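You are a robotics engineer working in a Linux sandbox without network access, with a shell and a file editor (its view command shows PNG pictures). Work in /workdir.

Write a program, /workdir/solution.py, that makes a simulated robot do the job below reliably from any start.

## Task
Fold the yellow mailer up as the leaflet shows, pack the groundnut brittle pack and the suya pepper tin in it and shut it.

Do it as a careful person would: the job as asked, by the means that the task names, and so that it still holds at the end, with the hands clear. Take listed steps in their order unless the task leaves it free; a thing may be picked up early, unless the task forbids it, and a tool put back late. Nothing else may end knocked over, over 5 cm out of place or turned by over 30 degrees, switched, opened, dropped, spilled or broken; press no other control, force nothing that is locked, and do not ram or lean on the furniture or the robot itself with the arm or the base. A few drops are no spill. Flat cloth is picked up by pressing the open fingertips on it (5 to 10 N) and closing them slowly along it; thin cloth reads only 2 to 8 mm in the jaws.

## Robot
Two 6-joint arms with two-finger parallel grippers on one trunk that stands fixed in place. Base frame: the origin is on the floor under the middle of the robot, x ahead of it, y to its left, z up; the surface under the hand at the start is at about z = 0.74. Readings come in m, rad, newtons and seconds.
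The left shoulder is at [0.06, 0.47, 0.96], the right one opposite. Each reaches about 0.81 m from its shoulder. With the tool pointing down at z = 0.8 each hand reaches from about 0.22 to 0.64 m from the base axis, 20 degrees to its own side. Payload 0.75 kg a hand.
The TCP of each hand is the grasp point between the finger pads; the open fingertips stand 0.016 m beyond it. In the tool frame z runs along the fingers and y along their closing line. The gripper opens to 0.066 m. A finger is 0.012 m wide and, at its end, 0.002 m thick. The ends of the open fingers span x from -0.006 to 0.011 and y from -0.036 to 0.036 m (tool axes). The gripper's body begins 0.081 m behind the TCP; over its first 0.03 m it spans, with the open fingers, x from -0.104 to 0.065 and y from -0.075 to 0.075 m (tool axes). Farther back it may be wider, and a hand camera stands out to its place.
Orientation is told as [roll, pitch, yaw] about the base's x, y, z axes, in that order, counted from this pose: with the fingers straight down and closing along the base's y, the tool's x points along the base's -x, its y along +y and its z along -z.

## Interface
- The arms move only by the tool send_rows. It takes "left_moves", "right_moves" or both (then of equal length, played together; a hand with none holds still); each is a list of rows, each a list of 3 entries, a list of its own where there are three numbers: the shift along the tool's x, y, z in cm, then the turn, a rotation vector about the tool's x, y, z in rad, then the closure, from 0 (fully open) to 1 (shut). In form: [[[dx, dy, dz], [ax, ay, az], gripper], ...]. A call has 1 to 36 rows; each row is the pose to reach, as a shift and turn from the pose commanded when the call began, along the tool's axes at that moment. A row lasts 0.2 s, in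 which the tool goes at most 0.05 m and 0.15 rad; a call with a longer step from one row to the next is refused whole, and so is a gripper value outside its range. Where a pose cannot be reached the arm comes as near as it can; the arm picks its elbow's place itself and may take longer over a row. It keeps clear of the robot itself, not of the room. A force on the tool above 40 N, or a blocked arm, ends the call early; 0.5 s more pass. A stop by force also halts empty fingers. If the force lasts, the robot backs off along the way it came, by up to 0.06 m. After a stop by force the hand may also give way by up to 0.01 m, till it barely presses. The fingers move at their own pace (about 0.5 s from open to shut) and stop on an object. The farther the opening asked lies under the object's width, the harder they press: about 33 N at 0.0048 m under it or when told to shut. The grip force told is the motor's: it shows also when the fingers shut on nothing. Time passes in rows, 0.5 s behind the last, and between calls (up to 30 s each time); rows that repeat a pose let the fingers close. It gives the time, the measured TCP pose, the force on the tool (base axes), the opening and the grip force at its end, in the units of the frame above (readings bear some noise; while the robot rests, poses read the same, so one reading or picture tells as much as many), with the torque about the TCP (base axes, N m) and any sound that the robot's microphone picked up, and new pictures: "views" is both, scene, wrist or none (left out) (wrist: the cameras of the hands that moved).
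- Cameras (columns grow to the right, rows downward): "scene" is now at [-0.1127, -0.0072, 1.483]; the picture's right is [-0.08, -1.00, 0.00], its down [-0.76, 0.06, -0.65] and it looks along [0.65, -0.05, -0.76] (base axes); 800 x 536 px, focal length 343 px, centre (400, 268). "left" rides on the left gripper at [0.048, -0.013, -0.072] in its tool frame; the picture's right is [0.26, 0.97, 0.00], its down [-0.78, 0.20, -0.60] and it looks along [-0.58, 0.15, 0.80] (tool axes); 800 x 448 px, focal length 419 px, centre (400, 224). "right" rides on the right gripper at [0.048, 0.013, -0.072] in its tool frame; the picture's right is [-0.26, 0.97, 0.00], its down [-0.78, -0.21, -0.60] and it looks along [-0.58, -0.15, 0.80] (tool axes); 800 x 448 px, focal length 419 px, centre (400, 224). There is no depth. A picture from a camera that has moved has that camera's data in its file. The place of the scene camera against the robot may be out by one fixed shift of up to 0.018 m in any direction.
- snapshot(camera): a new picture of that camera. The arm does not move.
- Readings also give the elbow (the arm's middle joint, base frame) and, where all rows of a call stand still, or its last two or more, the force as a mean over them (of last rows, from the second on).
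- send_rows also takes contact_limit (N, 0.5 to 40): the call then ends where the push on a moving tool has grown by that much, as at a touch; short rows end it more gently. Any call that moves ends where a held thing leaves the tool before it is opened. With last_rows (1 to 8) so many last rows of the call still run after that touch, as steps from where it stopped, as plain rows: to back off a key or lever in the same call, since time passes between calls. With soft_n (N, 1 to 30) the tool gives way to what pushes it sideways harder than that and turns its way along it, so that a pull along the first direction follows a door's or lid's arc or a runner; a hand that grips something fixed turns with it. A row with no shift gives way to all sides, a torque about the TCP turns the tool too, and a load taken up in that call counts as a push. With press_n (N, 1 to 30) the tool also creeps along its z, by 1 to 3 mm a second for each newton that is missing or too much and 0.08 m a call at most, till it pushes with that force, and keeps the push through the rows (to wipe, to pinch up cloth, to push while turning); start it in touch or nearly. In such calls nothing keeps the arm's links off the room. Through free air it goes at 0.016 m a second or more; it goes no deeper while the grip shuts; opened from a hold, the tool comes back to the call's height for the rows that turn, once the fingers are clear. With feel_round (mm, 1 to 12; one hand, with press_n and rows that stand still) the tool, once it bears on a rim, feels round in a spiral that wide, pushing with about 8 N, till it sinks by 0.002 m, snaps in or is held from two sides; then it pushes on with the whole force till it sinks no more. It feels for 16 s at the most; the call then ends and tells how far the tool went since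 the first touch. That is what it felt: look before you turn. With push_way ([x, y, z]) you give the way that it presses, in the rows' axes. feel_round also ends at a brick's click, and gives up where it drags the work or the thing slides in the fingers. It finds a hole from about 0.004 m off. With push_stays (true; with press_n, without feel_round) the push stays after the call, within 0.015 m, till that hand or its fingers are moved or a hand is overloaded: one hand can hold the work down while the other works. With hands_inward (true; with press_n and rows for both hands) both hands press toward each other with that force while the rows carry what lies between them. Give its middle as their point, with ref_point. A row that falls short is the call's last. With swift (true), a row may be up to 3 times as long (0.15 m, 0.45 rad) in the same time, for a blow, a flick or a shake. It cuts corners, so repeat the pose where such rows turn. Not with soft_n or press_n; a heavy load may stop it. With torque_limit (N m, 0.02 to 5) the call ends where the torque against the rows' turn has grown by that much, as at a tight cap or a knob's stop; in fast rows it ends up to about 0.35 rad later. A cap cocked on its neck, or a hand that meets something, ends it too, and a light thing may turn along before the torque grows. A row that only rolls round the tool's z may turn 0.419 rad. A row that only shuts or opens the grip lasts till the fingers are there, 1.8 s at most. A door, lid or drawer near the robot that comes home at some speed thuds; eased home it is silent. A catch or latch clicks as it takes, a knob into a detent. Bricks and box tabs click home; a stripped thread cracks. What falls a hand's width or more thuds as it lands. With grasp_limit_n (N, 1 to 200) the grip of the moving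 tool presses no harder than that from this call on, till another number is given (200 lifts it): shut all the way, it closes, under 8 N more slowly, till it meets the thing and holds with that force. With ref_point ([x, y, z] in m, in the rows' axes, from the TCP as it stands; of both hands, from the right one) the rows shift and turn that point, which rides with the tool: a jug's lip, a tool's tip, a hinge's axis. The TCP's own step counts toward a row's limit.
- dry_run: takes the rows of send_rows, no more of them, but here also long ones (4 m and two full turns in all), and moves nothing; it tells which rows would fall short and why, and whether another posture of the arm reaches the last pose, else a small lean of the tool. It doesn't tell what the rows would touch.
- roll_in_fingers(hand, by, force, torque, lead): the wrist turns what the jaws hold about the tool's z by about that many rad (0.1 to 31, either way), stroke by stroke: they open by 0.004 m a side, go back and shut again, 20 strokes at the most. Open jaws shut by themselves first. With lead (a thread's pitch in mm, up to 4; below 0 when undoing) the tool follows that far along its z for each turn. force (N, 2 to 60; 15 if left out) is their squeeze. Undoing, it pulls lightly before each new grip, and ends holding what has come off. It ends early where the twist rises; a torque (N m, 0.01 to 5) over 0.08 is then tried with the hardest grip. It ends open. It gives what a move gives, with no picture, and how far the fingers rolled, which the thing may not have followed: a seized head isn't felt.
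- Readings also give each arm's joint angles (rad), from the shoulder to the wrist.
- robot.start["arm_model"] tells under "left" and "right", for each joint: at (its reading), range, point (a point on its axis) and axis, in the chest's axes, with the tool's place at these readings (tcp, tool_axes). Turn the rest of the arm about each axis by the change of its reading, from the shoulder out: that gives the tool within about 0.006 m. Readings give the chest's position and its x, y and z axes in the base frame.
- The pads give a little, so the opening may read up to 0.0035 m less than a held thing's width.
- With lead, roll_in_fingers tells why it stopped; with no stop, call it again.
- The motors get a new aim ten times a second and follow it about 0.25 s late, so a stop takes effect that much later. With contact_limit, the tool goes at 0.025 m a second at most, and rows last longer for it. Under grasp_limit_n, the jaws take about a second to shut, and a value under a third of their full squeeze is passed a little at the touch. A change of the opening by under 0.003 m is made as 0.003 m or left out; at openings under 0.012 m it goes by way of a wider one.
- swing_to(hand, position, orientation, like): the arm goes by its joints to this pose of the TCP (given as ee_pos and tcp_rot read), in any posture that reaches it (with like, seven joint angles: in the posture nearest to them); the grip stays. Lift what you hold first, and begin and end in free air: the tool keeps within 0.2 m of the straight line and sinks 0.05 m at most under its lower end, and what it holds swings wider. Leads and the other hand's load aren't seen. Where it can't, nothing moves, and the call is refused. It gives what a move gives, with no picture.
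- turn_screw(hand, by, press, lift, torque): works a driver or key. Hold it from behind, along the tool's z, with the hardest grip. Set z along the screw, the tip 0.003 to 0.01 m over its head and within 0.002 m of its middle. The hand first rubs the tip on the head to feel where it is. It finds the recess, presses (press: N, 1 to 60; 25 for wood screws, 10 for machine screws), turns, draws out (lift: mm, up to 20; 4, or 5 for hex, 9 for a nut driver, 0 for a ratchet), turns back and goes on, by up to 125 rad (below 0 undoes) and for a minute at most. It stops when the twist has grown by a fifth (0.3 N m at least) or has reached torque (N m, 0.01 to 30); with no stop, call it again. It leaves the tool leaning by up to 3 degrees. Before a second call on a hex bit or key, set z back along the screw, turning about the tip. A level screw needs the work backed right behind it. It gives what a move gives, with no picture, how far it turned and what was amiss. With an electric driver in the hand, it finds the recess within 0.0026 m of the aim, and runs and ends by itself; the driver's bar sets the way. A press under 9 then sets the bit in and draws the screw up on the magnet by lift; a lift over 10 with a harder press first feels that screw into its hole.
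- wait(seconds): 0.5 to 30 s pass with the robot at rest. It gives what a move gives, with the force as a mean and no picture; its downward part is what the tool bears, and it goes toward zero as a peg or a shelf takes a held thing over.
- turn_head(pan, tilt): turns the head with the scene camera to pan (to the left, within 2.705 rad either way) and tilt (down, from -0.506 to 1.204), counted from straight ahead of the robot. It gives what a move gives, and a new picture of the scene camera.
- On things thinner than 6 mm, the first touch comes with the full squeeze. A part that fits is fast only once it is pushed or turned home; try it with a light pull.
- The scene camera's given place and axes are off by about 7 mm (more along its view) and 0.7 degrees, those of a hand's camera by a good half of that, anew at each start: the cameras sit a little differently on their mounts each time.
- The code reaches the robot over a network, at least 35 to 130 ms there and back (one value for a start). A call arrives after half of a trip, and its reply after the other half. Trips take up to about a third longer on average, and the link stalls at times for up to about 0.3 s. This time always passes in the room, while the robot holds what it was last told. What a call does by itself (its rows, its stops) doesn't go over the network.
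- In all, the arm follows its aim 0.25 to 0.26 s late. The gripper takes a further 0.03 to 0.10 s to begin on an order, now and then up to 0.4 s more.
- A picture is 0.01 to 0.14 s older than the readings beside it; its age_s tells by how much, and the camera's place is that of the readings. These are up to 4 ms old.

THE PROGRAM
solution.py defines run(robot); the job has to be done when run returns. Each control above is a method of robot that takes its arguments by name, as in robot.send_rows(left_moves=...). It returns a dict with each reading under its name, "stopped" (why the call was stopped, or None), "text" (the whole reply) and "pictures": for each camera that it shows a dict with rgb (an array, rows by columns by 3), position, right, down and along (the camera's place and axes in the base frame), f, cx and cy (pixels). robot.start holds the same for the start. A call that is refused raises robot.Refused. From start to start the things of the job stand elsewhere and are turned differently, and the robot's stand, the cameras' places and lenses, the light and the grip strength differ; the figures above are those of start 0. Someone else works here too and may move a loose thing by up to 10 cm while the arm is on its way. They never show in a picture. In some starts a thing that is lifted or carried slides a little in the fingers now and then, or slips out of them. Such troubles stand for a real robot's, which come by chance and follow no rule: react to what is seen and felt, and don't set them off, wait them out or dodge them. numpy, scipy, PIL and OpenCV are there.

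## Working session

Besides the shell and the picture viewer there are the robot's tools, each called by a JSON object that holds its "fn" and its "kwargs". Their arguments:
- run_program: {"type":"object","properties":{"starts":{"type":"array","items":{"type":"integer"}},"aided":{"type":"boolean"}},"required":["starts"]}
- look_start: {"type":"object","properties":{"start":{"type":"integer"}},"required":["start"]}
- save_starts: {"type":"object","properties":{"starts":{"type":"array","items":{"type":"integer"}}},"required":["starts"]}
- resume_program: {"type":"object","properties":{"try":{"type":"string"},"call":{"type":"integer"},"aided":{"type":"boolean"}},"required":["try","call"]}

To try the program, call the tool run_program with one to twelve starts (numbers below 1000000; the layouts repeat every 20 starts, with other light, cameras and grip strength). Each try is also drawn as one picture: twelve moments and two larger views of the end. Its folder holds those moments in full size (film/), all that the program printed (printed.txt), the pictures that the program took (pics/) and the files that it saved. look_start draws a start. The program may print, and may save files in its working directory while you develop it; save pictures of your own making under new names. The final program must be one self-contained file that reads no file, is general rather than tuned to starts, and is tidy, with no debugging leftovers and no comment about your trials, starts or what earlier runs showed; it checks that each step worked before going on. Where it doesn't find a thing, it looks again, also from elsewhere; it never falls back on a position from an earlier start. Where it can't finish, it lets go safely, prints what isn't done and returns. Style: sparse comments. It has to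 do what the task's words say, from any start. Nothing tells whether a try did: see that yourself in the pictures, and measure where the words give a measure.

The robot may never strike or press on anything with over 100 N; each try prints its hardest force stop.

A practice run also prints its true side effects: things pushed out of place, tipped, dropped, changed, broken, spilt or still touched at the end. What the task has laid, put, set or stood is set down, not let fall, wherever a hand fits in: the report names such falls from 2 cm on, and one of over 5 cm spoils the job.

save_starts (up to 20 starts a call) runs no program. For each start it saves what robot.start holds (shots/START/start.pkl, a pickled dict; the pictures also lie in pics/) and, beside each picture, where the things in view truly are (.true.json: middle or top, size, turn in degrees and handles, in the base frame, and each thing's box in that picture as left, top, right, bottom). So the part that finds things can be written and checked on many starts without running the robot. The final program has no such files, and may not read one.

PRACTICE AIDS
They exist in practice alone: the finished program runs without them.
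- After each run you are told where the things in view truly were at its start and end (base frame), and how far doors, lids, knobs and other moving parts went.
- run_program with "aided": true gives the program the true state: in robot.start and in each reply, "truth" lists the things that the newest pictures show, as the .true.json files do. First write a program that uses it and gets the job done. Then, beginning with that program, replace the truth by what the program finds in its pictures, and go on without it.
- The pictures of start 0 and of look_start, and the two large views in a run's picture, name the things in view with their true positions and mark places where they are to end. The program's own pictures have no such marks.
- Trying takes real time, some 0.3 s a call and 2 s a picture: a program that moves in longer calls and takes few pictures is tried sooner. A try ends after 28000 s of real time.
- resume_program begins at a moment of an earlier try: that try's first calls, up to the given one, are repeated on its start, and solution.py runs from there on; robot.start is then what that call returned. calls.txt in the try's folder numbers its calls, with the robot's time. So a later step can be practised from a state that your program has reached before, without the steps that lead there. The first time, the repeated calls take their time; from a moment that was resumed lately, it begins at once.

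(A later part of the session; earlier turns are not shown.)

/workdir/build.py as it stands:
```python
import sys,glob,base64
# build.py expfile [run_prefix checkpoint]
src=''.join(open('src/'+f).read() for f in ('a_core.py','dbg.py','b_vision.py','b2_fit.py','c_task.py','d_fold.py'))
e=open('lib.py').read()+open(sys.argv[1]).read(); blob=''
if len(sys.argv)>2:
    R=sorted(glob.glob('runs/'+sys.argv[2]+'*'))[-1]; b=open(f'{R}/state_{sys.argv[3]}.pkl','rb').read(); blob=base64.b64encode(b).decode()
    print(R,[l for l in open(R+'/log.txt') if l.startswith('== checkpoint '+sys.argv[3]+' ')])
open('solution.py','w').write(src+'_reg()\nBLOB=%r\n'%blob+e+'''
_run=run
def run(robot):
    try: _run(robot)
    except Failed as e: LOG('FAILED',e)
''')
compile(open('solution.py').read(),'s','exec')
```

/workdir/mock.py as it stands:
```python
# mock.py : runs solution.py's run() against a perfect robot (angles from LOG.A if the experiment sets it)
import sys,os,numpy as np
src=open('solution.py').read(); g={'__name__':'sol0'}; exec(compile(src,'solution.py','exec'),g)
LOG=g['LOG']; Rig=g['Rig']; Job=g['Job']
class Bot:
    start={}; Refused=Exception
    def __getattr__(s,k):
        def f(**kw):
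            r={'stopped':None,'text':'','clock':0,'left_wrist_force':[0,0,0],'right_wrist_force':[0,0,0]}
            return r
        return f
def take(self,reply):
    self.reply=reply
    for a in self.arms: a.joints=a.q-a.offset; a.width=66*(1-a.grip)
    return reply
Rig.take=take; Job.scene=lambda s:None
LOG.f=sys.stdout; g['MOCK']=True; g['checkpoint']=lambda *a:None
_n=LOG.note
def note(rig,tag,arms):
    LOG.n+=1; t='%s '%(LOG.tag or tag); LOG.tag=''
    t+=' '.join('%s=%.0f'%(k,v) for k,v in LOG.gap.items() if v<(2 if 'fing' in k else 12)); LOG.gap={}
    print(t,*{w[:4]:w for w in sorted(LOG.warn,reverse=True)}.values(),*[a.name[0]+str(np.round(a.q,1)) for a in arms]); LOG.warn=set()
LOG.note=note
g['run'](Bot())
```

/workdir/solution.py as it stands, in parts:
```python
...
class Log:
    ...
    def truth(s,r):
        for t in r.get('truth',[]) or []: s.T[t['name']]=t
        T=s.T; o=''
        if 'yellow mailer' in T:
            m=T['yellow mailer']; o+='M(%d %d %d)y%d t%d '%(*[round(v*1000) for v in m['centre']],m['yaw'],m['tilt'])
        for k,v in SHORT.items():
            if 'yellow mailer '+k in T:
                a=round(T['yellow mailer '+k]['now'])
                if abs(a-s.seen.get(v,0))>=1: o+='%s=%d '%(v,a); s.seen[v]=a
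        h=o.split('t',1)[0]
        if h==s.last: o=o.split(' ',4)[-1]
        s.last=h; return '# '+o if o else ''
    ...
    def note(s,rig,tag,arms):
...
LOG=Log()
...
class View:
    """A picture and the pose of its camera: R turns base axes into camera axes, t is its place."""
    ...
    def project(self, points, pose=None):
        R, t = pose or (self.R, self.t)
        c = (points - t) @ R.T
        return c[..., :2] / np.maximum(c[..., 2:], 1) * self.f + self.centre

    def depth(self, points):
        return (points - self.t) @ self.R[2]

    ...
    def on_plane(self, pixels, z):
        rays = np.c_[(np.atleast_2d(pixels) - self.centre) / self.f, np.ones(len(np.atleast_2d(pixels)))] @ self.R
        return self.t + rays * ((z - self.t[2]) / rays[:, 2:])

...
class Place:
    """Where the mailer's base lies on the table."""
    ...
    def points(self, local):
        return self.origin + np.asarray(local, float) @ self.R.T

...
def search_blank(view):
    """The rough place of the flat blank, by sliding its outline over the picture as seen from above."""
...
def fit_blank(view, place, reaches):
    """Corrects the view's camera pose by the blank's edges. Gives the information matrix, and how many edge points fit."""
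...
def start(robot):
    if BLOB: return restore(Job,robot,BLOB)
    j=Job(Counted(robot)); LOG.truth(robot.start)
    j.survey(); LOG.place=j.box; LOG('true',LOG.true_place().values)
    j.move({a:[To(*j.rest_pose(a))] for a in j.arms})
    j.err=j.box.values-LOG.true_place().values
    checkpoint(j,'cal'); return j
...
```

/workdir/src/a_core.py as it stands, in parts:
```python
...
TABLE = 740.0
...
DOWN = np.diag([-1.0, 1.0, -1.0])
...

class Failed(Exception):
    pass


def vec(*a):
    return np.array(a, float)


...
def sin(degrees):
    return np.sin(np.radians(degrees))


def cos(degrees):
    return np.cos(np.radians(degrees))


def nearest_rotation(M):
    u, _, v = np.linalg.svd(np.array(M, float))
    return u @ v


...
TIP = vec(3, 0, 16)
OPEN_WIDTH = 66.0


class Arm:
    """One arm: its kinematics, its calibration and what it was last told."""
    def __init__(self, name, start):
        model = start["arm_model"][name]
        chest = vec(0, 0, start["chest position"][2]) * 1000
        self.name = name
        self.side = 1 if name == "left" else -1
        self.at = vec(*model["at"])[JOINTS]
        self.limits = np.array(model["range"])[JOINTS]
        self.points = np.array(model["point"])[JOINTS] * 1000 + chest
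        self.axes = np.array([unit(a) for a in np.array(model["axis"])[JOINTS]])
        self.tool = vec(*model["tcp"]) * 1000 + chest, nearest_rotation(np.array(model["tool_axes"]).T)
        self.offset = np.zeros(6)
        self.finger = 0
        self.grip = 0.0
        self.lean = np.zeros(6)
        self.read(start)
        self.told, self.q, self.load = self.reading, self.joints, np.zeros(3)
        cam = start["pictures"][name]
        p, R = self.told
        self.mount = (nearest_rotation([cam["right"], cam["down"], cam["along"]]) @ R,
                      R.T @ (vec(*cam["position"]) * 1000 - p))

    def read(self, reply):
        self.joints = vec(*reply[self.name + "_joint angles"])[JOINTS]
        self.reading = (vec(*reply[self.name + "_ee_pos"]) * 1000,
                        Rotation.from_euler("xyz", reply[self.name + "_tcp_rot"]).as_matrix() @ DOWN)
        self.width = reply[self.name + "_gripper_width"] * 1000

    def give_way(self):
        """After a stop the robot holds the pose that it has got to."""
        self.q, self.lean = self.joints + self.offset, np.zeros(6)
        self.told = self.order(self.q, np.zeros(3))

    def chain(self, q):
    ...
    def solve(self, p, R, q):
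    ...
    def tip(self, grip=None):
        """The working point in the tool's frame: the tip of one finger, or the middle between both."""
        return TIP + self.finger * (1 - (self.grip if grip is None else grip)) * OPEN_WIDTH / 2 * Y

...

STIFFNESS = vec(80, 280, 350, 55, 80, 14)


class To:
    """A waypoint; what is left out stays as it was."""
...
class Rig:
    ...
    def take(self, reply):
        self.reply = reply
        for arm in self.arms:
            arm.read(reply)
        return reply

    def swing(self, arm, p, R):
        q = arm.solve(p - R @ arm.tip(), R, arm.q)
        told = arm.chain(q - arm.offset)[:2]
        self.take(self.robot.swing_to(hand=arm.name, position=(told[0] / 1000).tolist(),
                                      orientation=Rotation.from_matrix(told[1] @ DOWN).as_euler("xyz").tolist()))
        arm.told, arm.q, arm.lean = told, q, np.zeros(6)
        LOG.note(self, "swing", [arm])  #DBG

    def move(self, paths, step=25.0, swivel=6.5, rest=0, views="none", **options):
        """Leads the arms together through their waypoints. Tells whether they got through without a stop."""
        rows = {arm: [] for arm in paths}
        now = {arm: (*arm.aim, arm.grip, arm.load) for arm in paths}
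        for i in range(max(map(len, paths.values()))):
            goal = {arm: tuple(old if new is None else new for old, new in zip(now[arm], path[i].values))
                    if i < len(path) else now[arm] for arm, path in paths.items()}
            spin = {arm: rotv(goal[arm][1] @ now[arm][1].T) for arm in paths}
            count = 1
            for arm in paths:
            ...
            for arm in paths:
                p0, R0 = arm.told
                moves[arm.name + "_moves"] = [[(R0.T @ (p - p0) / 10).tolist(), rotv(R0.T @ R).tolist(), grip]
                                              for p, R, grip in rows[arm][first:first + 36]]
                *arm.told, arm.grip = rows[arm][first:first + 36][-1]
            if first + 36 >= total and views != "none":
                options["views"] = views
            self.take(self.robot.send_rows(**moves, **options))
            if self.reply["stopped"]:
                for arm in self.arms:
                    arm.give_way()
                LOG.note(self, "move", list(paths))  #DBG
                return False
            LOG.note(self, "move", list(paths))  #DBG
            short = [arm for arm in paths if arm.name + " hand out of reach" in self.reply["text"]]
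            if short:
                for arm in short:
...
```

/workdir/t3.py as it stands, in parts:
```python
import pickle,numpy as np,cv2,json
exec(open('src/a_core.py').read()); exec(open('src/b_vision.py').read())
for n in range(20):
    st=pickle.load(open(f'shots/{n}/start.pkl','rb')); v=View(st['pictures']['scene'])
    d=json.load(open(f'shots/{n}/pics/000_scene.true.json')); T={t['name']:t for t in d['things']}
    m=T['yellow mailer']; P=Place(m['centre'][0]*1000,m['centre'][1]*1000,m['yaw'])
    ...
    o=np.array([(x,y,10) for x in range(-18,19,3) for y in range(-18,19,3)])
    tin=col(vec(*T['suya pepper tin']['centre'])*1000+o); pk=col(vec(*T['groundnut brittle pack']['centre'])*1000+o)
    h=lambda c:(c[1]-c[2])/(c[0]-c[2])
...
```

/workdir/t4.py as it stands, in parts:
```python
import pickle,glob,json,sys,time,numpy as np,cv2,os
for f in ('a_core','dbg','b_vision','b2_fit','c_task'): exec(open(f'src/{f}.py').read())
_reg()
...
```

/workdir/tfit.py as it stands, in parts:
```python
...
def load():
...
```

```bash
cd /workdir; cp -r src old/src_050
python3 - <<'E'
s=open('src/a_core.py').read()
s=s.replace('''class Failed(Exception):
    pass
''','''class Failed(Exception):
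    """The job cannot go on."""


class Stopped(Exception):
    """A step went wrong and has to be begun anew."""
''')
a=s.index("    def swing(self, arm, p, R):"); b=s.index("    def move(self")
s=s[:a]+'''    def swing(self, arm, p, R):
        """Goes to a pose by the joints, which also makes the commanded pose known again after a stop."""
        q = arm.solve(p - R @ arm.tip(), R, POSTURE * [1, 1, 1, 1, 1, 1])
        told = arm.chain(q - arm.offset)[:2]
        self.take(self.robot.swing_to(hand=arm.name, position=(told[0] / 1000).tolist(), like=np.insert(q, 2, 0).tolist(),
                                      orientation=Rotation.from_matrix(told[1] @ DOWN).as_euler("xyz").tolist()))
        arm.told, arm.q, arm.lean, arm.load = told, q, np.zeros(6), np.zeros(3)
        LOG.note(self, [arm])  #DBG

    def wait(self, seconds):
        self.take(self.robot.wait(seconds=seconds))

'''.replace(" * [1, 1, 1, 1, 1, 1]","")+s[b:]
s=s.replace('''STIFFNESS = vec(80, 280, 350, 55, 80, 14)


''','').replace('''OPEN_WIDTH = 66.0
''','''OPEN_WIDTH = 66.0
STIFFNESS = vec(80, 280, 350, 55, 80, 14)
POSTURE = vec(0.5, -0.1, 2.1, 0, 1.2, -0.3)
''')
s=s.replace('"""Leads the arms together through their waypoints. Tells whether they got through without a stop."""','"""Leads the arms together through their waypoints, at so many mm and degrees a row."""')
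a=s.index('            if self.reply["stopped"]:')
s=s[:a]+'''            LOG.note(self, list(paths))  #DBG
            short = [arm for arm in paths if arm.name + " hand out of reach" in self.reply["text"]]
            if self.reply["stopped"] or short:
                for arm in self.arms if self.reply["stopped"] else short:
                    arm.give_way()
                raise Stopped(self.reply["stopped"] or "out of reach")

    def go(self, arm, *waypoints, **options):
        self.move({arm: waypoints}, **options)


'''
s=s.replace('''        self.q, self.lean = self.joints + self.offset, np.zeros(6)
''','''        self.q, self.lean = self.joints + self.offset, np.zeros(6)
''')
s=s.replace('''def nearest_rotation(M):''','''def tan(degrees):
    return np.tan(np.radians(degrees))


def nearest_rotation(M):''')
open('src/a_core.py','w').write(s)
E
cat > src/b3_goods.py <<'E'


# ---------------------------------------------------------------- the goods and the leaflet

THICK = 19.0


class Good:
    """One of the two things to be packed. Its place's x runs along its length."""

    def __init__(self, name, outline, squeeze, bay):
        self.name, self.squeeze, self.bay = name, squeeze, bay
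        self.round, self.width = len(outline) > 4, np.ptp(np.array(outline)[:, 1])
        self.corners = np.array([(x, y, z) for x, y in outline for z in (0, THICK)])
        self.place = None

    def colour(self, view):
        red, green, blue = view.soft.transpose(2, 0, 1)
        if self.round:
            return (red - green > 0.52 * red + 5) & (red - blue > 0.5 * red)
        return (green > 1.15 * red + 4) & (green > 1.1 * blue + 2)

    def find(self, view):
        """The rough place of the biggest patch of this thing's colour over the table, if there is one."""
        mask = cv2.morphologyEx(np.uint8(self.colour(view)), cv2.MORPH_CLOSE, np.ones((5, 5)))
        _, _, stats, middles = cv2.connectedComponentsWithStats(mask)
        spots = view.on_plane(middles[1:], TABLE + THICK)
        areas = stats[1:, cv2.CC_STAT_AREA] * (view.depth(spots) / view.f) ** 2
        likely = (areas > 300) & (areas < 7000) & (np.abs(spots[:, 0] - 500) < 340) & (np.abs(spots[:, 1]) < 560)
        if likely.any():
            return Place(*spots[np.argmax(areas * likely), :2], 0)

    def fit(self, view, place, turned=90):
        """Moves the outline onto the thing in the picture. Gives its place and how much of it shows the thing's colour."""
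        own = self.colour(view)
        evidence = np.where(own, 1, np.where(view.grey, 0.3 * (1 - view.arms), np.where(view.card > 0, -0.3 * self.round, -1)))

        def inside(x, image):
            hull = cv2.convexHull(np.float32(view.project(Place(*x).points(self.corners))))[:, 0]
            low = np.clip(hull.min(0).astype(int) - 2, 0, None)
            part = image[low[1]:max(0, int(hull[:, 1].max()) + 3), low[0]:max(0, int(hull[:, 0].max()) + 3)]
            if not part.size:
                return 0.0, 1.0
            mask = cv2.fillConvexPoly(np.zeros(part.shape, np.uint8), np.int32((hull - low) * 16), 255, cv2.LINE_AA, 4) / 255
            return (mask * part).sum(), cv2.contourArea(hull)

        x = place.values
        turns = [0] if self.round else np.arange(-turned, turned + 1, 15)
        x = max((x + [0, 0, a] for a in turns), key=lambda v: inside(v, evidence)[0])
        for step in (8, 8, 4, 4, 2, 2, 1, 1, 0.5):
            for way in np.eye(3)[:3 - self.round]:
                x = max((x + k * step * way for k in (0, -1, 1)), key=lambda v: inside(v, evidence)[0])
        return Place(*x), np.divide(*inside(x, own))


def leaflet_distances(view):
    """A function that tells how far points on the table are from the white of the leaflet."""
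    cell, low = 4.0, vec(100, -700)
    xs, ys = np.arange(200) * cell + low[0], np.arange(350) * cell + low[1]
    pixels = view.project(np.stack([*np.meshgrid(xs, ys), np.full((len(ys), len(xs)), TABLE)], -1)).astype(np.float32)
    soft = cv2.remap(view.soft, pixels[..., 0], pixels[..., 1], cv2.INTER_LINEAR)
    white = (soft[..., 2] > 0.62 * soft[..., 0]) & (soft[..., 1] > 0.9 * view.level) & (xs > 300) & (np.abs(ys[:, None]) < 520)
    count, labels, stats, _ = cv2.connectedComponentsWithStats(cv2.morphologyEx(np.uint8(white), cv2.MORPH_CLOSE, np.ones((3, 3))))
    free = np.ones(white.shape, np.uint8)
    for k in range(1, count):
        if stats[k, cv2.CC_STAT_AREA] * cell ** 2 > 6000:
            cv2.fillConvexPoly(free, cv2.convexHull(np.int32(np.argwhere(labels == k)[:, ::-1])), 0)
    distances = cell * (cv2.distanceTransform(free, cv2.DIST_L2, 5) - cv2.distanceTransform(1 - free, cv2.DIST_L2, 5))
    return lambda points: map_coordinates(distances, ((points[:, :2] - low) / cell).T[::-1], order=1, mode="nearest")
E
cat > t5.py <<'E'
import pickle,glob,json,sys,time,numpy as np,cv2,os
for f in ('a_core','b_vision','b2_fit','b3_goods'): exec(open(f'src/{f}.py').read())
goods=[Good("suya pepper tin",[(27*cos(a),27*sin(a)) for a in range(0,360,15)],12,-29),Good("groundnut brittle pack",[(x,y) for x in (-42.5,42.5) for y in (-22.5,22.5)],6,34)]
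ims=[]
for n in range(20):
    st=pickle.load(open(f'shots/{n}/start.pkl','rb')); v=View(st['pictures']['scene'])
    T={t['name']:t for t in json.load(open(f'shots/{n}/pics/000_scene.true.json'))['things']}
    m=T['yellow mailer']; P=Place(m['centre'][0]*1000,m['centre'][1]*1000,m['yaw'])
    sc,P0=search_blank(v); fit_blank(v,P0,(16,12,8,5,3,2)); 
    back=P.R@P0.R.T; v.R,v.t=v.R@back.T,P.origin+back@(v.t-P0.origin)
    o=f'{n}'
    for g in goods:
        t0=time.time(); p=g.find(v)
        if p is None: o+=' none'; continue
        p,q=g.fit(v,p); t=T[g.name]; e=p.values-[t['centre'][0]*1000,t['centre'][1]*1000,t['yaw']]; e[2]=0 if g.round else (e[2]+90)%180-90
        o+=' | (%d %d %d) %s q%.2f'%(*p.values,e.round(1),q)
    print(o)
    D=leaflet_distances(v); xs,ys=np.arange(800,150,-3.4),np.arange(560,-560,-3.4)
    g=np.stack([*np.meshgrid(xs,ys,indexing='ij'),np.full((len(xs),len(ys)),TABLE)],-1); px=v.project(g).astype(np.float32)
    im=cv2.remap(v.rgb,px[...,0],px[...,1],1)[...,::-1].copy(); im[np.abs(D(g.reshape(-1,3)).reshape(g.shape[:2]))<4]=(255,0,0); ims.append(im[:110])
cv2.imwrite('m1.png',np.vstack([np.hstack(ims[i:i+4]) for i in range(0,20,4)]))
E
python3 t5.py
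```

```text
0 | (566 237 0) [ 2.3 -1.5  0. ] q0.51 | (422 -400 3) [-0.1  1.4 -3. ] q0.50
1 | (565 285 0) [5.8 0.1 0. ] q0.51 | (524 -192 81) [-1.9  0.7 -2. ] q0.25
2 | (371 259 0) [ 3.3 -0.6  0. ] q0.49 | (413 -389 53) [-0.8  0.1 -1.5] q0.26
3 | (512 208 0) [ 3.6 -0.5  0. ] q0.58 | (546 -264 11) [ 0.5  1.6 -4. ] q0.46
4 | (478 274 0) [5.5 2.3 0. ] q0.35 | (600 -174 -92) [ 1.6  2.8 -0.5] q0.60
5 | (420 206 0) [3.3 0.3 0. ] q0.59 | (465 -381 -86) [1.3 1.4 3. ] q0.61
6 | (470 272 0) [ 4.  -1.2  0. ] q0.67 | (472 -292 36) [-1.3 -0.3 -1.5] q0.61
7 | (468 337 0) [ 2.  -2.4  0. ] q0.65 | (643 -106 -9) [-5.6 -0.7  0.5] q0.46
8 | (414 414 0) [5.3 2.2 0. ] q0.54 | (611 -191 -63) [-0.6  1.1  1. ] q0.30
9 | (452 384 0) [4.9 0.2 0. ] q0.48 | (522 -173 -7) [-0.9 -1.2 -2.5] q0.53
10 | (427 192 0) [ 0.2 -3.1  0. ] q0.45 | (441 -323 -47) [ 2.8  1.6 -0.5] q0.58
11 | (554 363 0) [4.9 0.2 0. ] q0.29 | (465 -150 66) [-1.   0.5  3.5] q0.37
12 | (512 240 0) [-0.8 -3.9  0. ] q0.44 | (484 -272 -6) [-0.6  0.6 -1.5] q0.55
13 | (472 300 0) [-0.2 -1.3  0. ] q0.61 | (570 -328 21) [ 2.5  1.3 -1. ] q0.33
14 | (356 171 0) [ 3.4 -5.6  0. ] q0.24 | (516 -396 81) [0.9 0.7 1. ] q0.41
15 | (571 96 0) [ 5.1 -2.3  0. ] q0.21 | (463 -333 -27) [1.9 1.6 0. ] q0.46
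16 | (517 335 0) [ 5.8 -0.4  0. ] q0.54 | (475 -309 -1) [-1.4  1.  -1. ] q0.56
17 | (387 212 0) [ 4.7 -1.   0. ] q0.37 | (551 -296 33) [ 1.6  1.9 -1. ] q0.31
18 | (491 232 0) [ 5.6 -1.9  0. ] q0.39 | (512 -316 -83) [-0.2 -0.9  1.5] q0.39
19 | (499 171 0) [ 7.1 -2.2  0. ] q0.55 | (597 -316 -7) [-4.2 -1.1 -3.5] q0.33
```

View /workdir/m1.png

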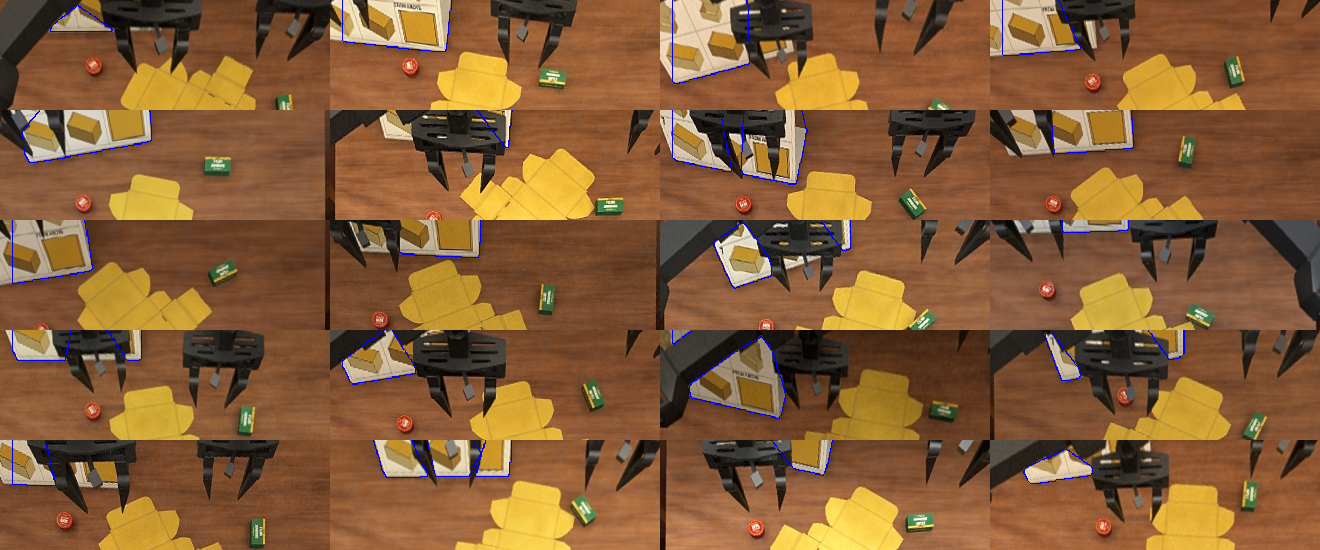

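```bash
cd /workdir && ls && wc -l src/*.py p1.py dbg.py mock.py build.py && cat src/a_core.py
```

```text
K.pkl
build.py
cal2.py
core1.py
e1.py
e2.py
e3.py
e4.py
exp.py
fing.py
kin.py
lg
lib.py
m1.png
m2.png
mock.py
mont.py
o1.py
o2.py
o3.py
old
opt.py
p1.py
pics
rect.py
runs
sh.py
shots
solution.py
src
start0
stiff.py
stiff2.py
t1.py
t2.py
t3.py
t4.py
t5.py
tcal.py
tfit.py
tmpl.pkl
tref.py
tz.py
  251 src/a_core.py
  139 src/b2_fit.py
   69 src/b3_goods.py
  259 src/b_vision.py
   56 src/c_task.py
  123 src/d_fold.py
  100 src/dbg.py
  264 p1.py
   24 mock.py
   14 build.py
 1299 totalwc: dbg.py: No such file or directory
```

```bash
cd /workdir && cat src/b_vision.py src/b2_fit.py
```

```text
# ---------------------------------------------------------------- pictures

class View:
    """A picture and the pose of its camera: R turns base axes into camera axes, t is its place."""

    def __init__(self, picture, pose=None, zoom=1):
        self.rgb = picture["rgb"]
        self.f = picture["f"]
        self.centre = vec(picture["cx"], picture["cy"]) - 0.5
        self.R, self.t = pose or (nearest_rotation([picture["right"], picture["down"], picture["along"]]),
                                  vec(*picture["position"]) * 1000)
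        self.soft = cv2.GaussianBlur(self.rgb.astype(np.float32), (0, 0), 0.7)
        self.zoom = zoom
        red, green, blue = self.soft.transpose(2, 0, 1)
        self.yellow = green - blue
        self.level = np.percentile(self.yellow, 99)
        self.shade = np.log(green + 10)
        self.grey = np.abs(red - blue) + np.abs(self.yellow) < 0.35 * red + 6
        self.card = np.clip((self.yellow - 0.54 * (red - blue)) / (0.1 * np.abs(red - blue) + 2), -1, 1) * ~self.grey
        self.card[green > 1.1 * red + 3] = -1
        self.arms = cv2.morphologyEx(np.uint8(self.grey & (red < self.level)), cv2.MORPH_OPEN, np.ones((3 * zoom, 3 * zoom)))
        self.arms = cv2.dilate(self.arms, np.ones((7, 7)))

    def project(self, points, pose=None):
        R, t = pose or (self.R, self.t)
        c = (points - t) @ R.T
        return c[..., :2] / np.maximum(c[..., 2:], 1) * self.f + self.centre

    def depth(self, points):
        return (points - self.t) @ self.R[2]

    def inside(self, pixels, margin=4):
        high, wide = self.yellow.shape
        return (pixels.min(-1) > margin) & (pixels[..., 0] < wide - 1 - margin) & (pixels[..., 1] < high - 1 - margin)

    def on_plane(self, pixels, z):
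        rays = np.c_[(np.atleast_2d(pixels) - self.centre) / self.f, np.ones(len(np.atleast_2d(pixels)))] @ self.R
        return self.t + rays * ((z - self.t[2]) / rays[:, 2:])

    def across(self, points, along, outward):
        """Pixels of edge points, and the unit directions that cross the edges outward there."""
        pixels = self.project(points)
        tangent = self.project(points + along) - pixels
        normal = tangent[:, ::-1] * [1, -1] / (np.linalg.norm(tangent, axis=1, keepdims=True) + 1e-9)
        return pixels, normal * np.sign(((self.project(points + outward) - pixels) * normal).sum(1, keepdims=True))


def find_drops(image, pixels, normals, reach, cap=np.inf, blind=None):
    """Along each normal, the offset in pixels and the height of the best drop in the image."""
    s = np.arange(-reach - 1, reach + 1.1, 0.5)
    where = (pixels[:, None] + normals[:, None] * s[:, None])[..., ::-1].transpose(2, 0, 1)
    profile = map_coordinates(image, where, order=1, mode="nearest")
    drop, s = profile[:, :-4] - profile[:, 4:], s[2:-2]
    if blind is not None:
        drop *= 1 - map_coordinates(blind, where, order=0, mode="nearest")[:, 2:-2]
    k = np.clip(np.argmax(np.minimum(drop, cap) * (1 - 0.3 * np.abs(s) / reach), 1), 1, len(s) - 2)
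    a, b, c = (drop[np.arange(len(k)), k + i] for i in (-1, 0, 1))
    return s[k] + 0.5 * np.clip(0.5 * (a - c) / np.minimum(a - 2 * b + c, -1e-6), -1, 1), b


def shifted(pose, d):
    return pose[0] @ rotm(-d[3:]), pose[1] + d[:3]


def difference(pose, origin):
    return np.r_[pose[1] - origin[1], rotv(pose[0].T @ origin[0])]


def pull_camera(view, points, targets, normals, usable, scale, origin, stiffness):
    """Moves the camera so that the points fall on their target edges. Gives the misses and the information matrix."""
    steps = np.diag([.01] * 3 + [1e-5] * 3)
    for _ in range(3):
        pixels = view.project(points)
        miss = ((targets - pixels) * normals).sum(1)
        J = np.array([((view.project(points, shifted((view.R, view.t), d)) - pixels) * normals).sum(1) / d.sum()
                      for d in steps]).T
        weight = usable / (1 + (miss / scale) ** 2) ** 2
        info = J.T @ (J * weight[:, None])
        d = np.linalg.solve(info + np.diag(stiffness),
                            J.T @ (weight * miss) - stiffness * difference((view.R, view.t), origin))
        view.R, view.t = shifted((view.R, view.t), d)
    return ((targets - view.project(points)) * normals).sum(1), info


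FINGER_EDGES = np.array([[[-1.56, 0.03, 16], [-18.98, 4.73, -34]],
                         [[-2.1, 0.01, 16], [6.5, 0.08, 16]],
                         [[8.24, 2.25, 16], [16.56, 18.94, -24]]])


def find_mount(pictures, mount, width):
    """The hand camera's pose on its gripper, from the outline of the open fingers."""
    view = View(dict(pictures[0], rgb=np.max([p["rgb"] for p in pictures], 0)), mount)
    red = view.soft[..., 0]
    points, along, outward = [], [], []
    for side in (1, -1):
        for a, b in (FINGER_EDGES + [0, width / 2, 0]) * [1, side, 1]:
            for f in np.linspace(.08, .9, 12):
                points.append(a + f * (b - a))
                along.append(unit(b - a))
                outward.append(unit(points[-1] - [2, side * (width / 2 + 2), -5]))
    points, along, outward = np.array(points), np.array(along), np.array(outward)
    for reach in (45, 30, 20, 12, 8, 5, 4, 4):
        pixels, normals = view.across(points, along, outward)
        offset, drop = find_drops(-np.log(red + 25) if reach > 4 else -red / 60, pixels, normals, reach)
        usable = (drop > 0.2) & view.inside(pixels, 6)
        miss, _ = pull_camera(view, points, pixels + normals * offset[:, None], normals, usable, max(1, reach / 3), mount,
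                              max(reach ** 2 / 8, 1) / vec(4, 4, 4, .007, .007, .007) ** 2)
    return (view.R, view.t), (usable & (np.abs(miss) < 2)).mean()


# ---------------------------------------------------------------- the flat blank

# The right half, seen from above: x to the right from the middle of the base, y toward the lid.
OUTLINE = np.array([
    (0, -112.5), (8.1, -114.8), (10.5, -123.4), (95, -123.6), (95, -121.6), (123.5, -119.8), (148.8, -106), (149, -65.8),
    (144.2, -61.8), (144, -60.4), (163.3, -60.5), (163.2, -56.5), (232.5, -53.5), (232.7, -41), (235.8, -39), (235.8, -22),
    (232.5, -20), (232.5, 20), (235.8, 22), (235.8, 39), (232.5, 41), (232.4, 53.6), (163.3, 56.8), (163.3, 60.8),
    (144, 60.8), (143.9, 62.1), (148.7, 66.1), (148.8, 106.2), (123.8, 120.1), (94.9, 122), (92.7, 127.3), (98.5, 128.9),
    (110.8, 135.8), (122.8, 147.4), (133.4, 161.1), (142, 175), (142.1, 212.1), (87.3, 231.5), (87.1, 238.4), (82, 238.4),
    (81.9, 280), (77.5, 287.7), (72.5, 293.2), (62.8, 296.8), (0, 296.8)])
BLANK = np.r_[OUTLINE, OUTLINE[-2:0:-1] * [-1, 1]]
SLOT = np.array([(88.6, 18.8), (88.6, 43.4), (93, 43.4), (93, 18.8)])
SLOTS = [(SLOT * [sx, sy])[::sx * sy] for sx in (1, -1) for sy in (1, -1)]


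# Each panel: its parent, a point of its crease, the way it lies from there when flat, and its corners.
PANELS = {
    "base": (None, (0, 0), (0, 0), [(-98.2, -59), (98.2, -59), (98.2, 59), (-98.2, 59)]),
    "front wall": ("base", (0, -59), (0, -1), [(95, -59), (-95, -59), *BLANK[-3:], *OUTLINE[:4]]),
    "back wall": ("base", (0, 59), (0, 1), [(-95, 59), (95, 59), (95, 123.9), (-95, 123.9)]),
    "lid": ("back wall", (0, 123.9), (0, 1), [(-86.9, 123.9), (86.9, 123.9), (86.9, 238.4), (-86.9, 238.4)]),
    "tuck flap": ("lid", (0, 238.4), (0, 1), BLANK[39:50])}
for _side, _s in (("right", 1), ("left", -1)):
    for _name, _parent, _x, _corners in (
            ("front ear", "front wall", 95, [(95, -62), *OUTLINE[4:9]]),
            ("back ear", "back wall", 95, [(95, 62), *OUTLINE[25:30]]),
            ("lid wing", "lid", 86.9, [(86.9, 126.6), *OUTLINE[30:38]]),
            ("outer wall", "base", 98.2, [(98.2, 60.6), (98.2, -60.6), (163.3, -60.6), (163.3, 60.6)]),
            ("wall top", _side + " outer wall", 163.3, [(163.3, 56.7), (163.3, -56.7), (170.1, -56.4), (170.1, 56.4)]),
            ("inner wall", _side + " wall top", 170.1, [(170.1, 56.4), (170.1, -56.4), *OUTLINE[12:22]])):
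        PANELS[f"{_side} {_name}"] = _parent, (_s * _x, 0), (_s, 0), (np.array(_corners) * [_s, 1])[::_s]


def fold(angles):
    """For each panel, the rotation and the shift that take it from the flat blank to where these angles put it."""
    frames = {"base": (np.eye(3), np.zeros(3))}
    for name, (parent, point, out, _) in PANELS.items():
        if parent:
            R, t = frames[parent]
            Q, point = turn(np.cross(vec(*out, 0), Z), angles.get(name, 0)), vec(*point, CARD / 2)
            frames[name] = R @ Q, t + R @ (point - Q @ point)
    return frames


def edge_samples(polygon, spacing=3.0):
    points, along = [], []
    for a, b in zip(polygon, np.roll(polygon, -1, 0)):
        length = np.linalg.norm(b - a)
        count = int((length - 3) / spacing)
        for f in (np.arange(count) + 0.5) / max(count, 1):
            points.append(a + unit(b - a) * (1.5 + f * (length - 3)))
            along.append(unit(b - a))
    return np.array(points).reshape(-1, 2), np.array(along).reshape(-1, 2)


class Place:
    """Where the mailer's base lies on the table."""

    def __init__(self, x, y, yaw):
        self.values = vec(x, y, yaw)
        self.origin, self.R = vec(x, y, TABLE), turn(Z, yaw)

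    def at(self, *p):
        return self.origin + self.R @ vec(*p)

    def points(self, local):
        return self.origin + np.asarray(local, float) @ self.R.T

    def local(self, p):
        return (p - self.origin) @ self.R


def search_blank(view):
    """The rough place of the flat blank, by sliding its outline over the picture as seen from above."""
    cell = 4.0
    xs, ys = np.arange(-100, 1000, cell), np.arange(-640, 640, cell)
    grid = np.stack([*np.meshgrid(xs, ys), np.full((len(ys), len(xs)), TABLE + CARD)], -1)
    pixels = view.project(grid).astype(np.float32)
    soft = cv2.remap(view.soft, pixels[..., 0], pixels[..., 1], cv2.INTER_LINEAR)
    yellow = soft[..., 1] - soft[..., 2]
    middle = (np.abs(grid[..., 0] - 400) < 250) & (np.abs(grid[..., 1]) < 300)
    level = np.percentile(yellow[middle], 92)
    colourless = soft.max(2) - soft.min(2) < 0.2 * level
    evidence = np.where(yellow > 0.6 * level, 1, np.where(colourless, 0, -1)).astype(np.float32)
    best = (0, None)
    for yaw in range(-180, 180, 3):
        shape = np.zeros((171, 171), np.float32)
        cv2.fillPoly(shape, [np.int32(BLANK @ turn(Z, yaw)[:2, :2].T / cell * 16 + 85 * 16)], 1, shift=4)
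        _, score, _, (i, j) = cv2.minMaxLoc(cv2.filter2D(evidence, -1, shape, borderType=cv2.BORDER_CONSTANT))
        if score / shape.sum() > best[0]:
            best = score / shape.sum(), Place(xs[i], ys[j], yaw)
    return best


def fit_blank(view, place, reaches):
    """Corrects the view's camera pose by the blank's edges. Gives the information matrix, and how many edge points fit."""
    samples = [edge_samples(polygon) for polygon in [BLANK] + SLOTS]
    flat, along = (np.vstack([s[k] for s in samples]) for k in (0, 1))
    outer = np.arange(len(flat)) < len(samples[0][0])
    points = place.points(np.c_[flat, np.full(len(flat), CARD)])
    along = np.c_[along, np.zeros(len(flat))] @ place.R.T
    level = np.percentile(view.yellow, 98)
    dark = (view.soft.max(2) < 0.42 * level + 10).astype(np.uint8)
    dark = cv2.dilate(cv2.morphologyEx(dark, cv2.MORPH_OPEN, np.ones((9, 9))), np.ones((9, 9)))
    origin = view.R, view.t
    for reach in reaches:
        coarse = reach > 8
        pixels, normals = view.across(points, along, np.cross(along, Z))
        offset, drop = find_drops(view.yellow, pixels, normals, reach, 0.3 * level if coarse else np.inf, dark)
        usable = (view.depth(points) > 30) & view.inside(pixels) & (drop > 0.15 * level) & (outer | (not coarse))
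        miss, info = pull_camera(view, points, pixels + normals * offset[:, None], normals, usable, max(0.6, reach / 4),
                                 origin, (reach ** 2 / 4 if coarse else 0.1) / vec(10, 10, 10, .05, .05, .05) ** 2)
    return info, (usable & (np.abs(miss) < 1)).sum()


def whitener(info, floor):
    return np.linalg.cholesky(np.linalg.inv(np.linalg.inv(info / 2 + 1e-6 * np.eye(6)) + np.diag(floor ** 2))).T


def calibrate(shots, mounts, place):
    """Finds joint offsets, camera mounts and the blank's place from hand pictures (arm, joints, view, place, info)."""
    arms = list(mounts)
    floor = vec(1, 1, 1, .0025, .0025, .0025)
    weights = [whitener(shot[4], floor) for shot in shots]
    spread = np.tile(np.r_[.008, .008, .012, .03, .03, .04, .7, .7, .7, .006, .006, .006], len(arms))

    def apply(x):
        for arm, part in zip(arms, (x[3:] * spread).reshape(-1, 12)):
            arm.offset, arm.mount = part[:6], shifted(mounts[arm], part[6:])
        return Place(*(place.values + x[:3]))

    def misses(x):
        now = apply(x)
        out = []
        for (arm, joints, view, then, _), weight in zip(shots, weights):
            R, t = arm.camera(joints)
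            back = then.R @ now.R.T
            out.append(weight @ difference((R @ back.T, then.origin + back @ (t - now.origin)), (view.R, view.t)))
        return np.array(out)

    x, trust = np.zeros(3 + len(spread)), np.ones(len(shots))
    for _ in range(3):
        x = least_squares(lambda v: np.r_[(misses(v) * trust[:, None]).ravel(), v[:3] / [12, 12, 2], v[3:]], x,
                          max_nfev=5).x
        size = np.linalg.norm(misses(x), axis=1)
        trust = 1 / (1 + (size / 6) ** 2)
    return apply(x), size




# ---------------------------------------------------------------- the mailer as it is being folded

NAMES = list(PANELS)
FLAT = np.full((880, 1000), -1, np.int8)
for _k, _name in enumerate(NAMES):
    cv2.fillPoly(FLAT, [np.int32((np.array(PANELS[_name][3]) + [250, 130]) * 32 - 8)], _k, shift=4)
RIMS = [edge_samples(np.array(PANELS[name][3], float), 4.0) for name in NAMES]


def family(name):
    """A panel and all that hang on it."""
    return [name] + [n for child in NAMES if PANELS[child][0] == name for n in family(child)]


def placed(place, angles):
    return {name: (place.R @ R, place.origin + place.R @ t) for name, (R, t) in fold(angles).items()}


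def cast(view, frames, pixels, behind=None):
    """For each pixel, the number of the panel that it shows (-1: none, -2: a cut edge) and its distance."""
    rays = np.c_[(pixels - view.centre) / view.f, np.ones(len(pixels))] @ view.R
    shown, depth = (a.copy() for a in behind) if behind else (np.full(len(pixels), -1), np.full(len(pixels), np.inf))
    for name, (R, t) in frames.items():
        k, eye, way = NAMES.index(name), R.T @ (view.t - t), R.T @ rays.T
        near = CARD * (eye[2] > CARD / 2)
        for z, label in ((near, k), (CARD - near, -2)):
            s = (z - eye[2]) / (way[2] + 1e-9)
            hit = FLAT[np.clip((eye[1] + 130 + s * way[1]) * 2, 0, 879).astype(int),
                       np.clip((eye[0] + 250 + s * way[0]) * 2, 0, 999).astype(int)] == k
            hit &= (s > 0) & (s < depth)
            shown[hit], depth[hit] = label, s[hit]
    return shown, depth


def mismatch(view, pixels, shown):
    """How badly these pixels agree with the panels that they should show."""
    card, shade = (image[pixels[:, 1], pixels[:, 0]] for image in (view.card, view.shade))
    yellow, other = np.maximum(card, 0), np.maximum(-card, 0)
    mean = np.bincount(shown + 2, yellow * shade) / (np.bincount(shown + 2, yellow) + 1e-6)
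    uneven = np.minimum(np.abs(shade - mean[shown + 2]) / 0.4, 1)
    return np.where(shown == -1, yellow, 0.6 * yellow * uneven + other * np.where(shown == -2, 0.3, 1)).sum()


def pixels_round(view, points, count):
    """About so many evenly spread pixels that cover these points."""
    corners = view.project(points[view.depth(points) > 20]).reshape(-1, 2)
    size = np.array(view.card.shape[::-1])
    low, high = np.clip(corners.min(0, initial=1e4) - 4, 0, size), np.clip(corners.max(0, initial=-1e4) + 4, 0, size)
    step = max(1.0, np.sqrt(np.prod(np.maximum(high - low, 0)) / count))
    return np.stack(np.meshgrid(*(np.arange(a, b, step).astype(int) for a, b in zip(low, high))), -1).reshape(-1, 2)


def corners_of(frames, names):
    return np.vstack([np.c_[PANELS[n][3], np.zeros(len(PANELS[n][3]))] @ frames[n][0].T + frames[n][1] for n in names])


def search_angle(views, place, angles, name, low, high):
    """The angle of one crease, between these bounds, that agrees best with the pictures."""
    tried = np.linspace(low, high, 2 + int((high - low) / 3))
    moving = family(name)
    frames = [placed(place, {**angles, name: a}) for a in tried]
    costs = np.zeros(len(tried))
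    for view in views:
        pixels = pixels_round(view, np.vstack([corners_of(f, moving) for f in frames]), 9000)
        if len(pixels):
            behind = cast(view, {n: f for n, f in frames[0].items() if n not in moving}, pixels)
            costs += [mismatch(view, pixels, cast(view, {n: f[n] for n in moving}, pixels, behind)[0]) for f in frames]
    return tried[np.argmin(costs + 0.02 * np.abs(tried - angles[name]))]


def search_place(view, place, angles, reach):
    """The place, within this reach, at which the mailer's outline covers the yellow best."""
    pixels = pixels_round(view, corners_of(placed(place, angles), NAMES), np.inf)
    low, high = pixels.min(0) - 30, pixels.max(0) + 30
    pixels = np.stack(np.meshgrid(*(np.arange(a, b) for a, b in zip(low, high))), -1)
    card = cv2.copyMakeBorder(view.card, *[200] * 4, cv2.BORDER_CONSTANT)
    best = (-np.inf, place)
    for yaw in np.arange(-3, 4) * reach / 12:
        frames = placed(Place(*(place.values + [0, 0, yaw])), angles)
        shape = (cast(view, frames, pixels.reshape(-1, 2))[0] != -1).reshape(pixels.shape[:2]).astype(np.float32)
        r = int(reach / 2.4)
        area = card[low[1] + 200 - r:high[1] + 200 + r, low[0] + 200 - r:high[0] + 200 + r]
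        _, score, _, at = cv2.minMaxLoc(cv2.matchTemplate(area, shape, cv2.TM_CCORR))
        if score > best[0]:
            middle = view.on_plane(view.project(place.origin) + at - r, TABLE)[0]
            best = score, Place(*middle[:2], place.values[2] + yaw)
    return best[1]


def edge_equations(view, place, angles, reach):
    """For the panels' edges in sight: how each moves with the place and the angles, and how far off it is seen."""
    frames = placed(place, angles)
    points, along, outward, owner = [], [], [], []
    for k, (R, t) in enumerate(frames[name] for name in NAMES):
        flat, way = RIMS[k]
        points.append(np.c_[flat, np.full(len(flat), CARD * ((view.t - t) @ R[:, 2] > CARD / 2))] @ R.T + t)
        along.append(way @ R[:, :2].T)
        outward.append(np.cross(along[-1], R[:, 2]))
        owner.append(np.full(len(flat), k))
    points, along, outward, owner = map(np.concatenate, (points, along, outward, owner))
    pixels, normals = view.across(points, along, outward)
    own, beyond = (cast(view, frames, pixels + s * normals)[0] for s in (-1.2, 0.5))
    facing = np.array([frames[name][0][:, 2] for name in NAMES])
    flush = (beyond >= 0) & (np.abs((facing[beyond] * facing[owner]).sum(1)) > 0.9)
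    seen = (own == owner) & ~flush & view.inside(pixels) & (view.depth(points) > 30)
    points, along, owner, pixels, normals, beyond = (a[seen] for a in (points, along, owner, pixels, normals, beyond))
    (offset, drop), (offset2, rise) = (find_drops(s * view.yellow, pixels, normals, reach, 0.3 * view.level, view.arms) for s in (1, -1))
    rising = (beyond >= 0) & (rise > drop)
    offset, drop = np.where(rising, offset2, offset), np.where(rising, rise, drop)
    weight = np.clip(drop / view.level / 0.25 - 0.3, 0, 1) * np.where(beyond == -1, 1, 0.3)
    weight *= np.linalg.norm(view.project(points + 4 * along) - pixels, axis=1).clip(0, 2) / 2
    motions = [X + 0 * points, Y + 0 * points, np.cross(np.radians(Z), points - place.origin)]
    for name in NAMES[1:]:
        (R, t), (_, point, out, _) = frames[name], PANELS[name]
        moved = np.isin(owner, [NAMES.index(n) for n in family(name)])[:, None]
        motions.append(moved * np.cross(R @ np.radians(np.cross(vec(*out, 0), Z)), points - t - R @ vec(*point, CARD / 2)))
    return np.array([((view.project(points + m) - pixels) * normals).sum(1) for m in motions]).T, offset, weight


def fit_mailer(views, place, angles, spread):
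    """Refines the place and the angles. Gives them, and the share of the edges that then fit in the first view."""
    x = first = np.r_[place.values, [angles[name] for name in NAMES[1:]]]
    stiffness = 1 / np.r_[10, 10, 3, [spread.get(name, 2) for name in NAMES[1:]]] ** 2
    for reach in (4, 3, 2, 2):
        found = []
        for view in views:
            J, offset, weight = edge_equations(view, place, angles, reach * view.zoom)
            found.append((J / view.zoom, offset / view.zoom, weight))
        J, offset, weight = map(np.concatenate, zip(*found))
        d = np.zeros(len(x))
        for _ in range(3):
            w = 0.5 * weight / (1 + ((offset - J @ d) / (reach / 3)) ** 2) ** 2
            d = np.linalg.solve(J.T @ (J * w[:, None]) + np.diag(stiffness), J.T @ (w * offset) + stiffness * (first - x))
        x = x + d
        place, angles = Place(*x[:3]), dict(zip(NAMES[1:], x[3:]))
    J, offset, weight = found[0]
    return place, angles, (weight * (np.abs(offset - J @ d) < 0.8)).sum() / (weight.sum() + 5)
```

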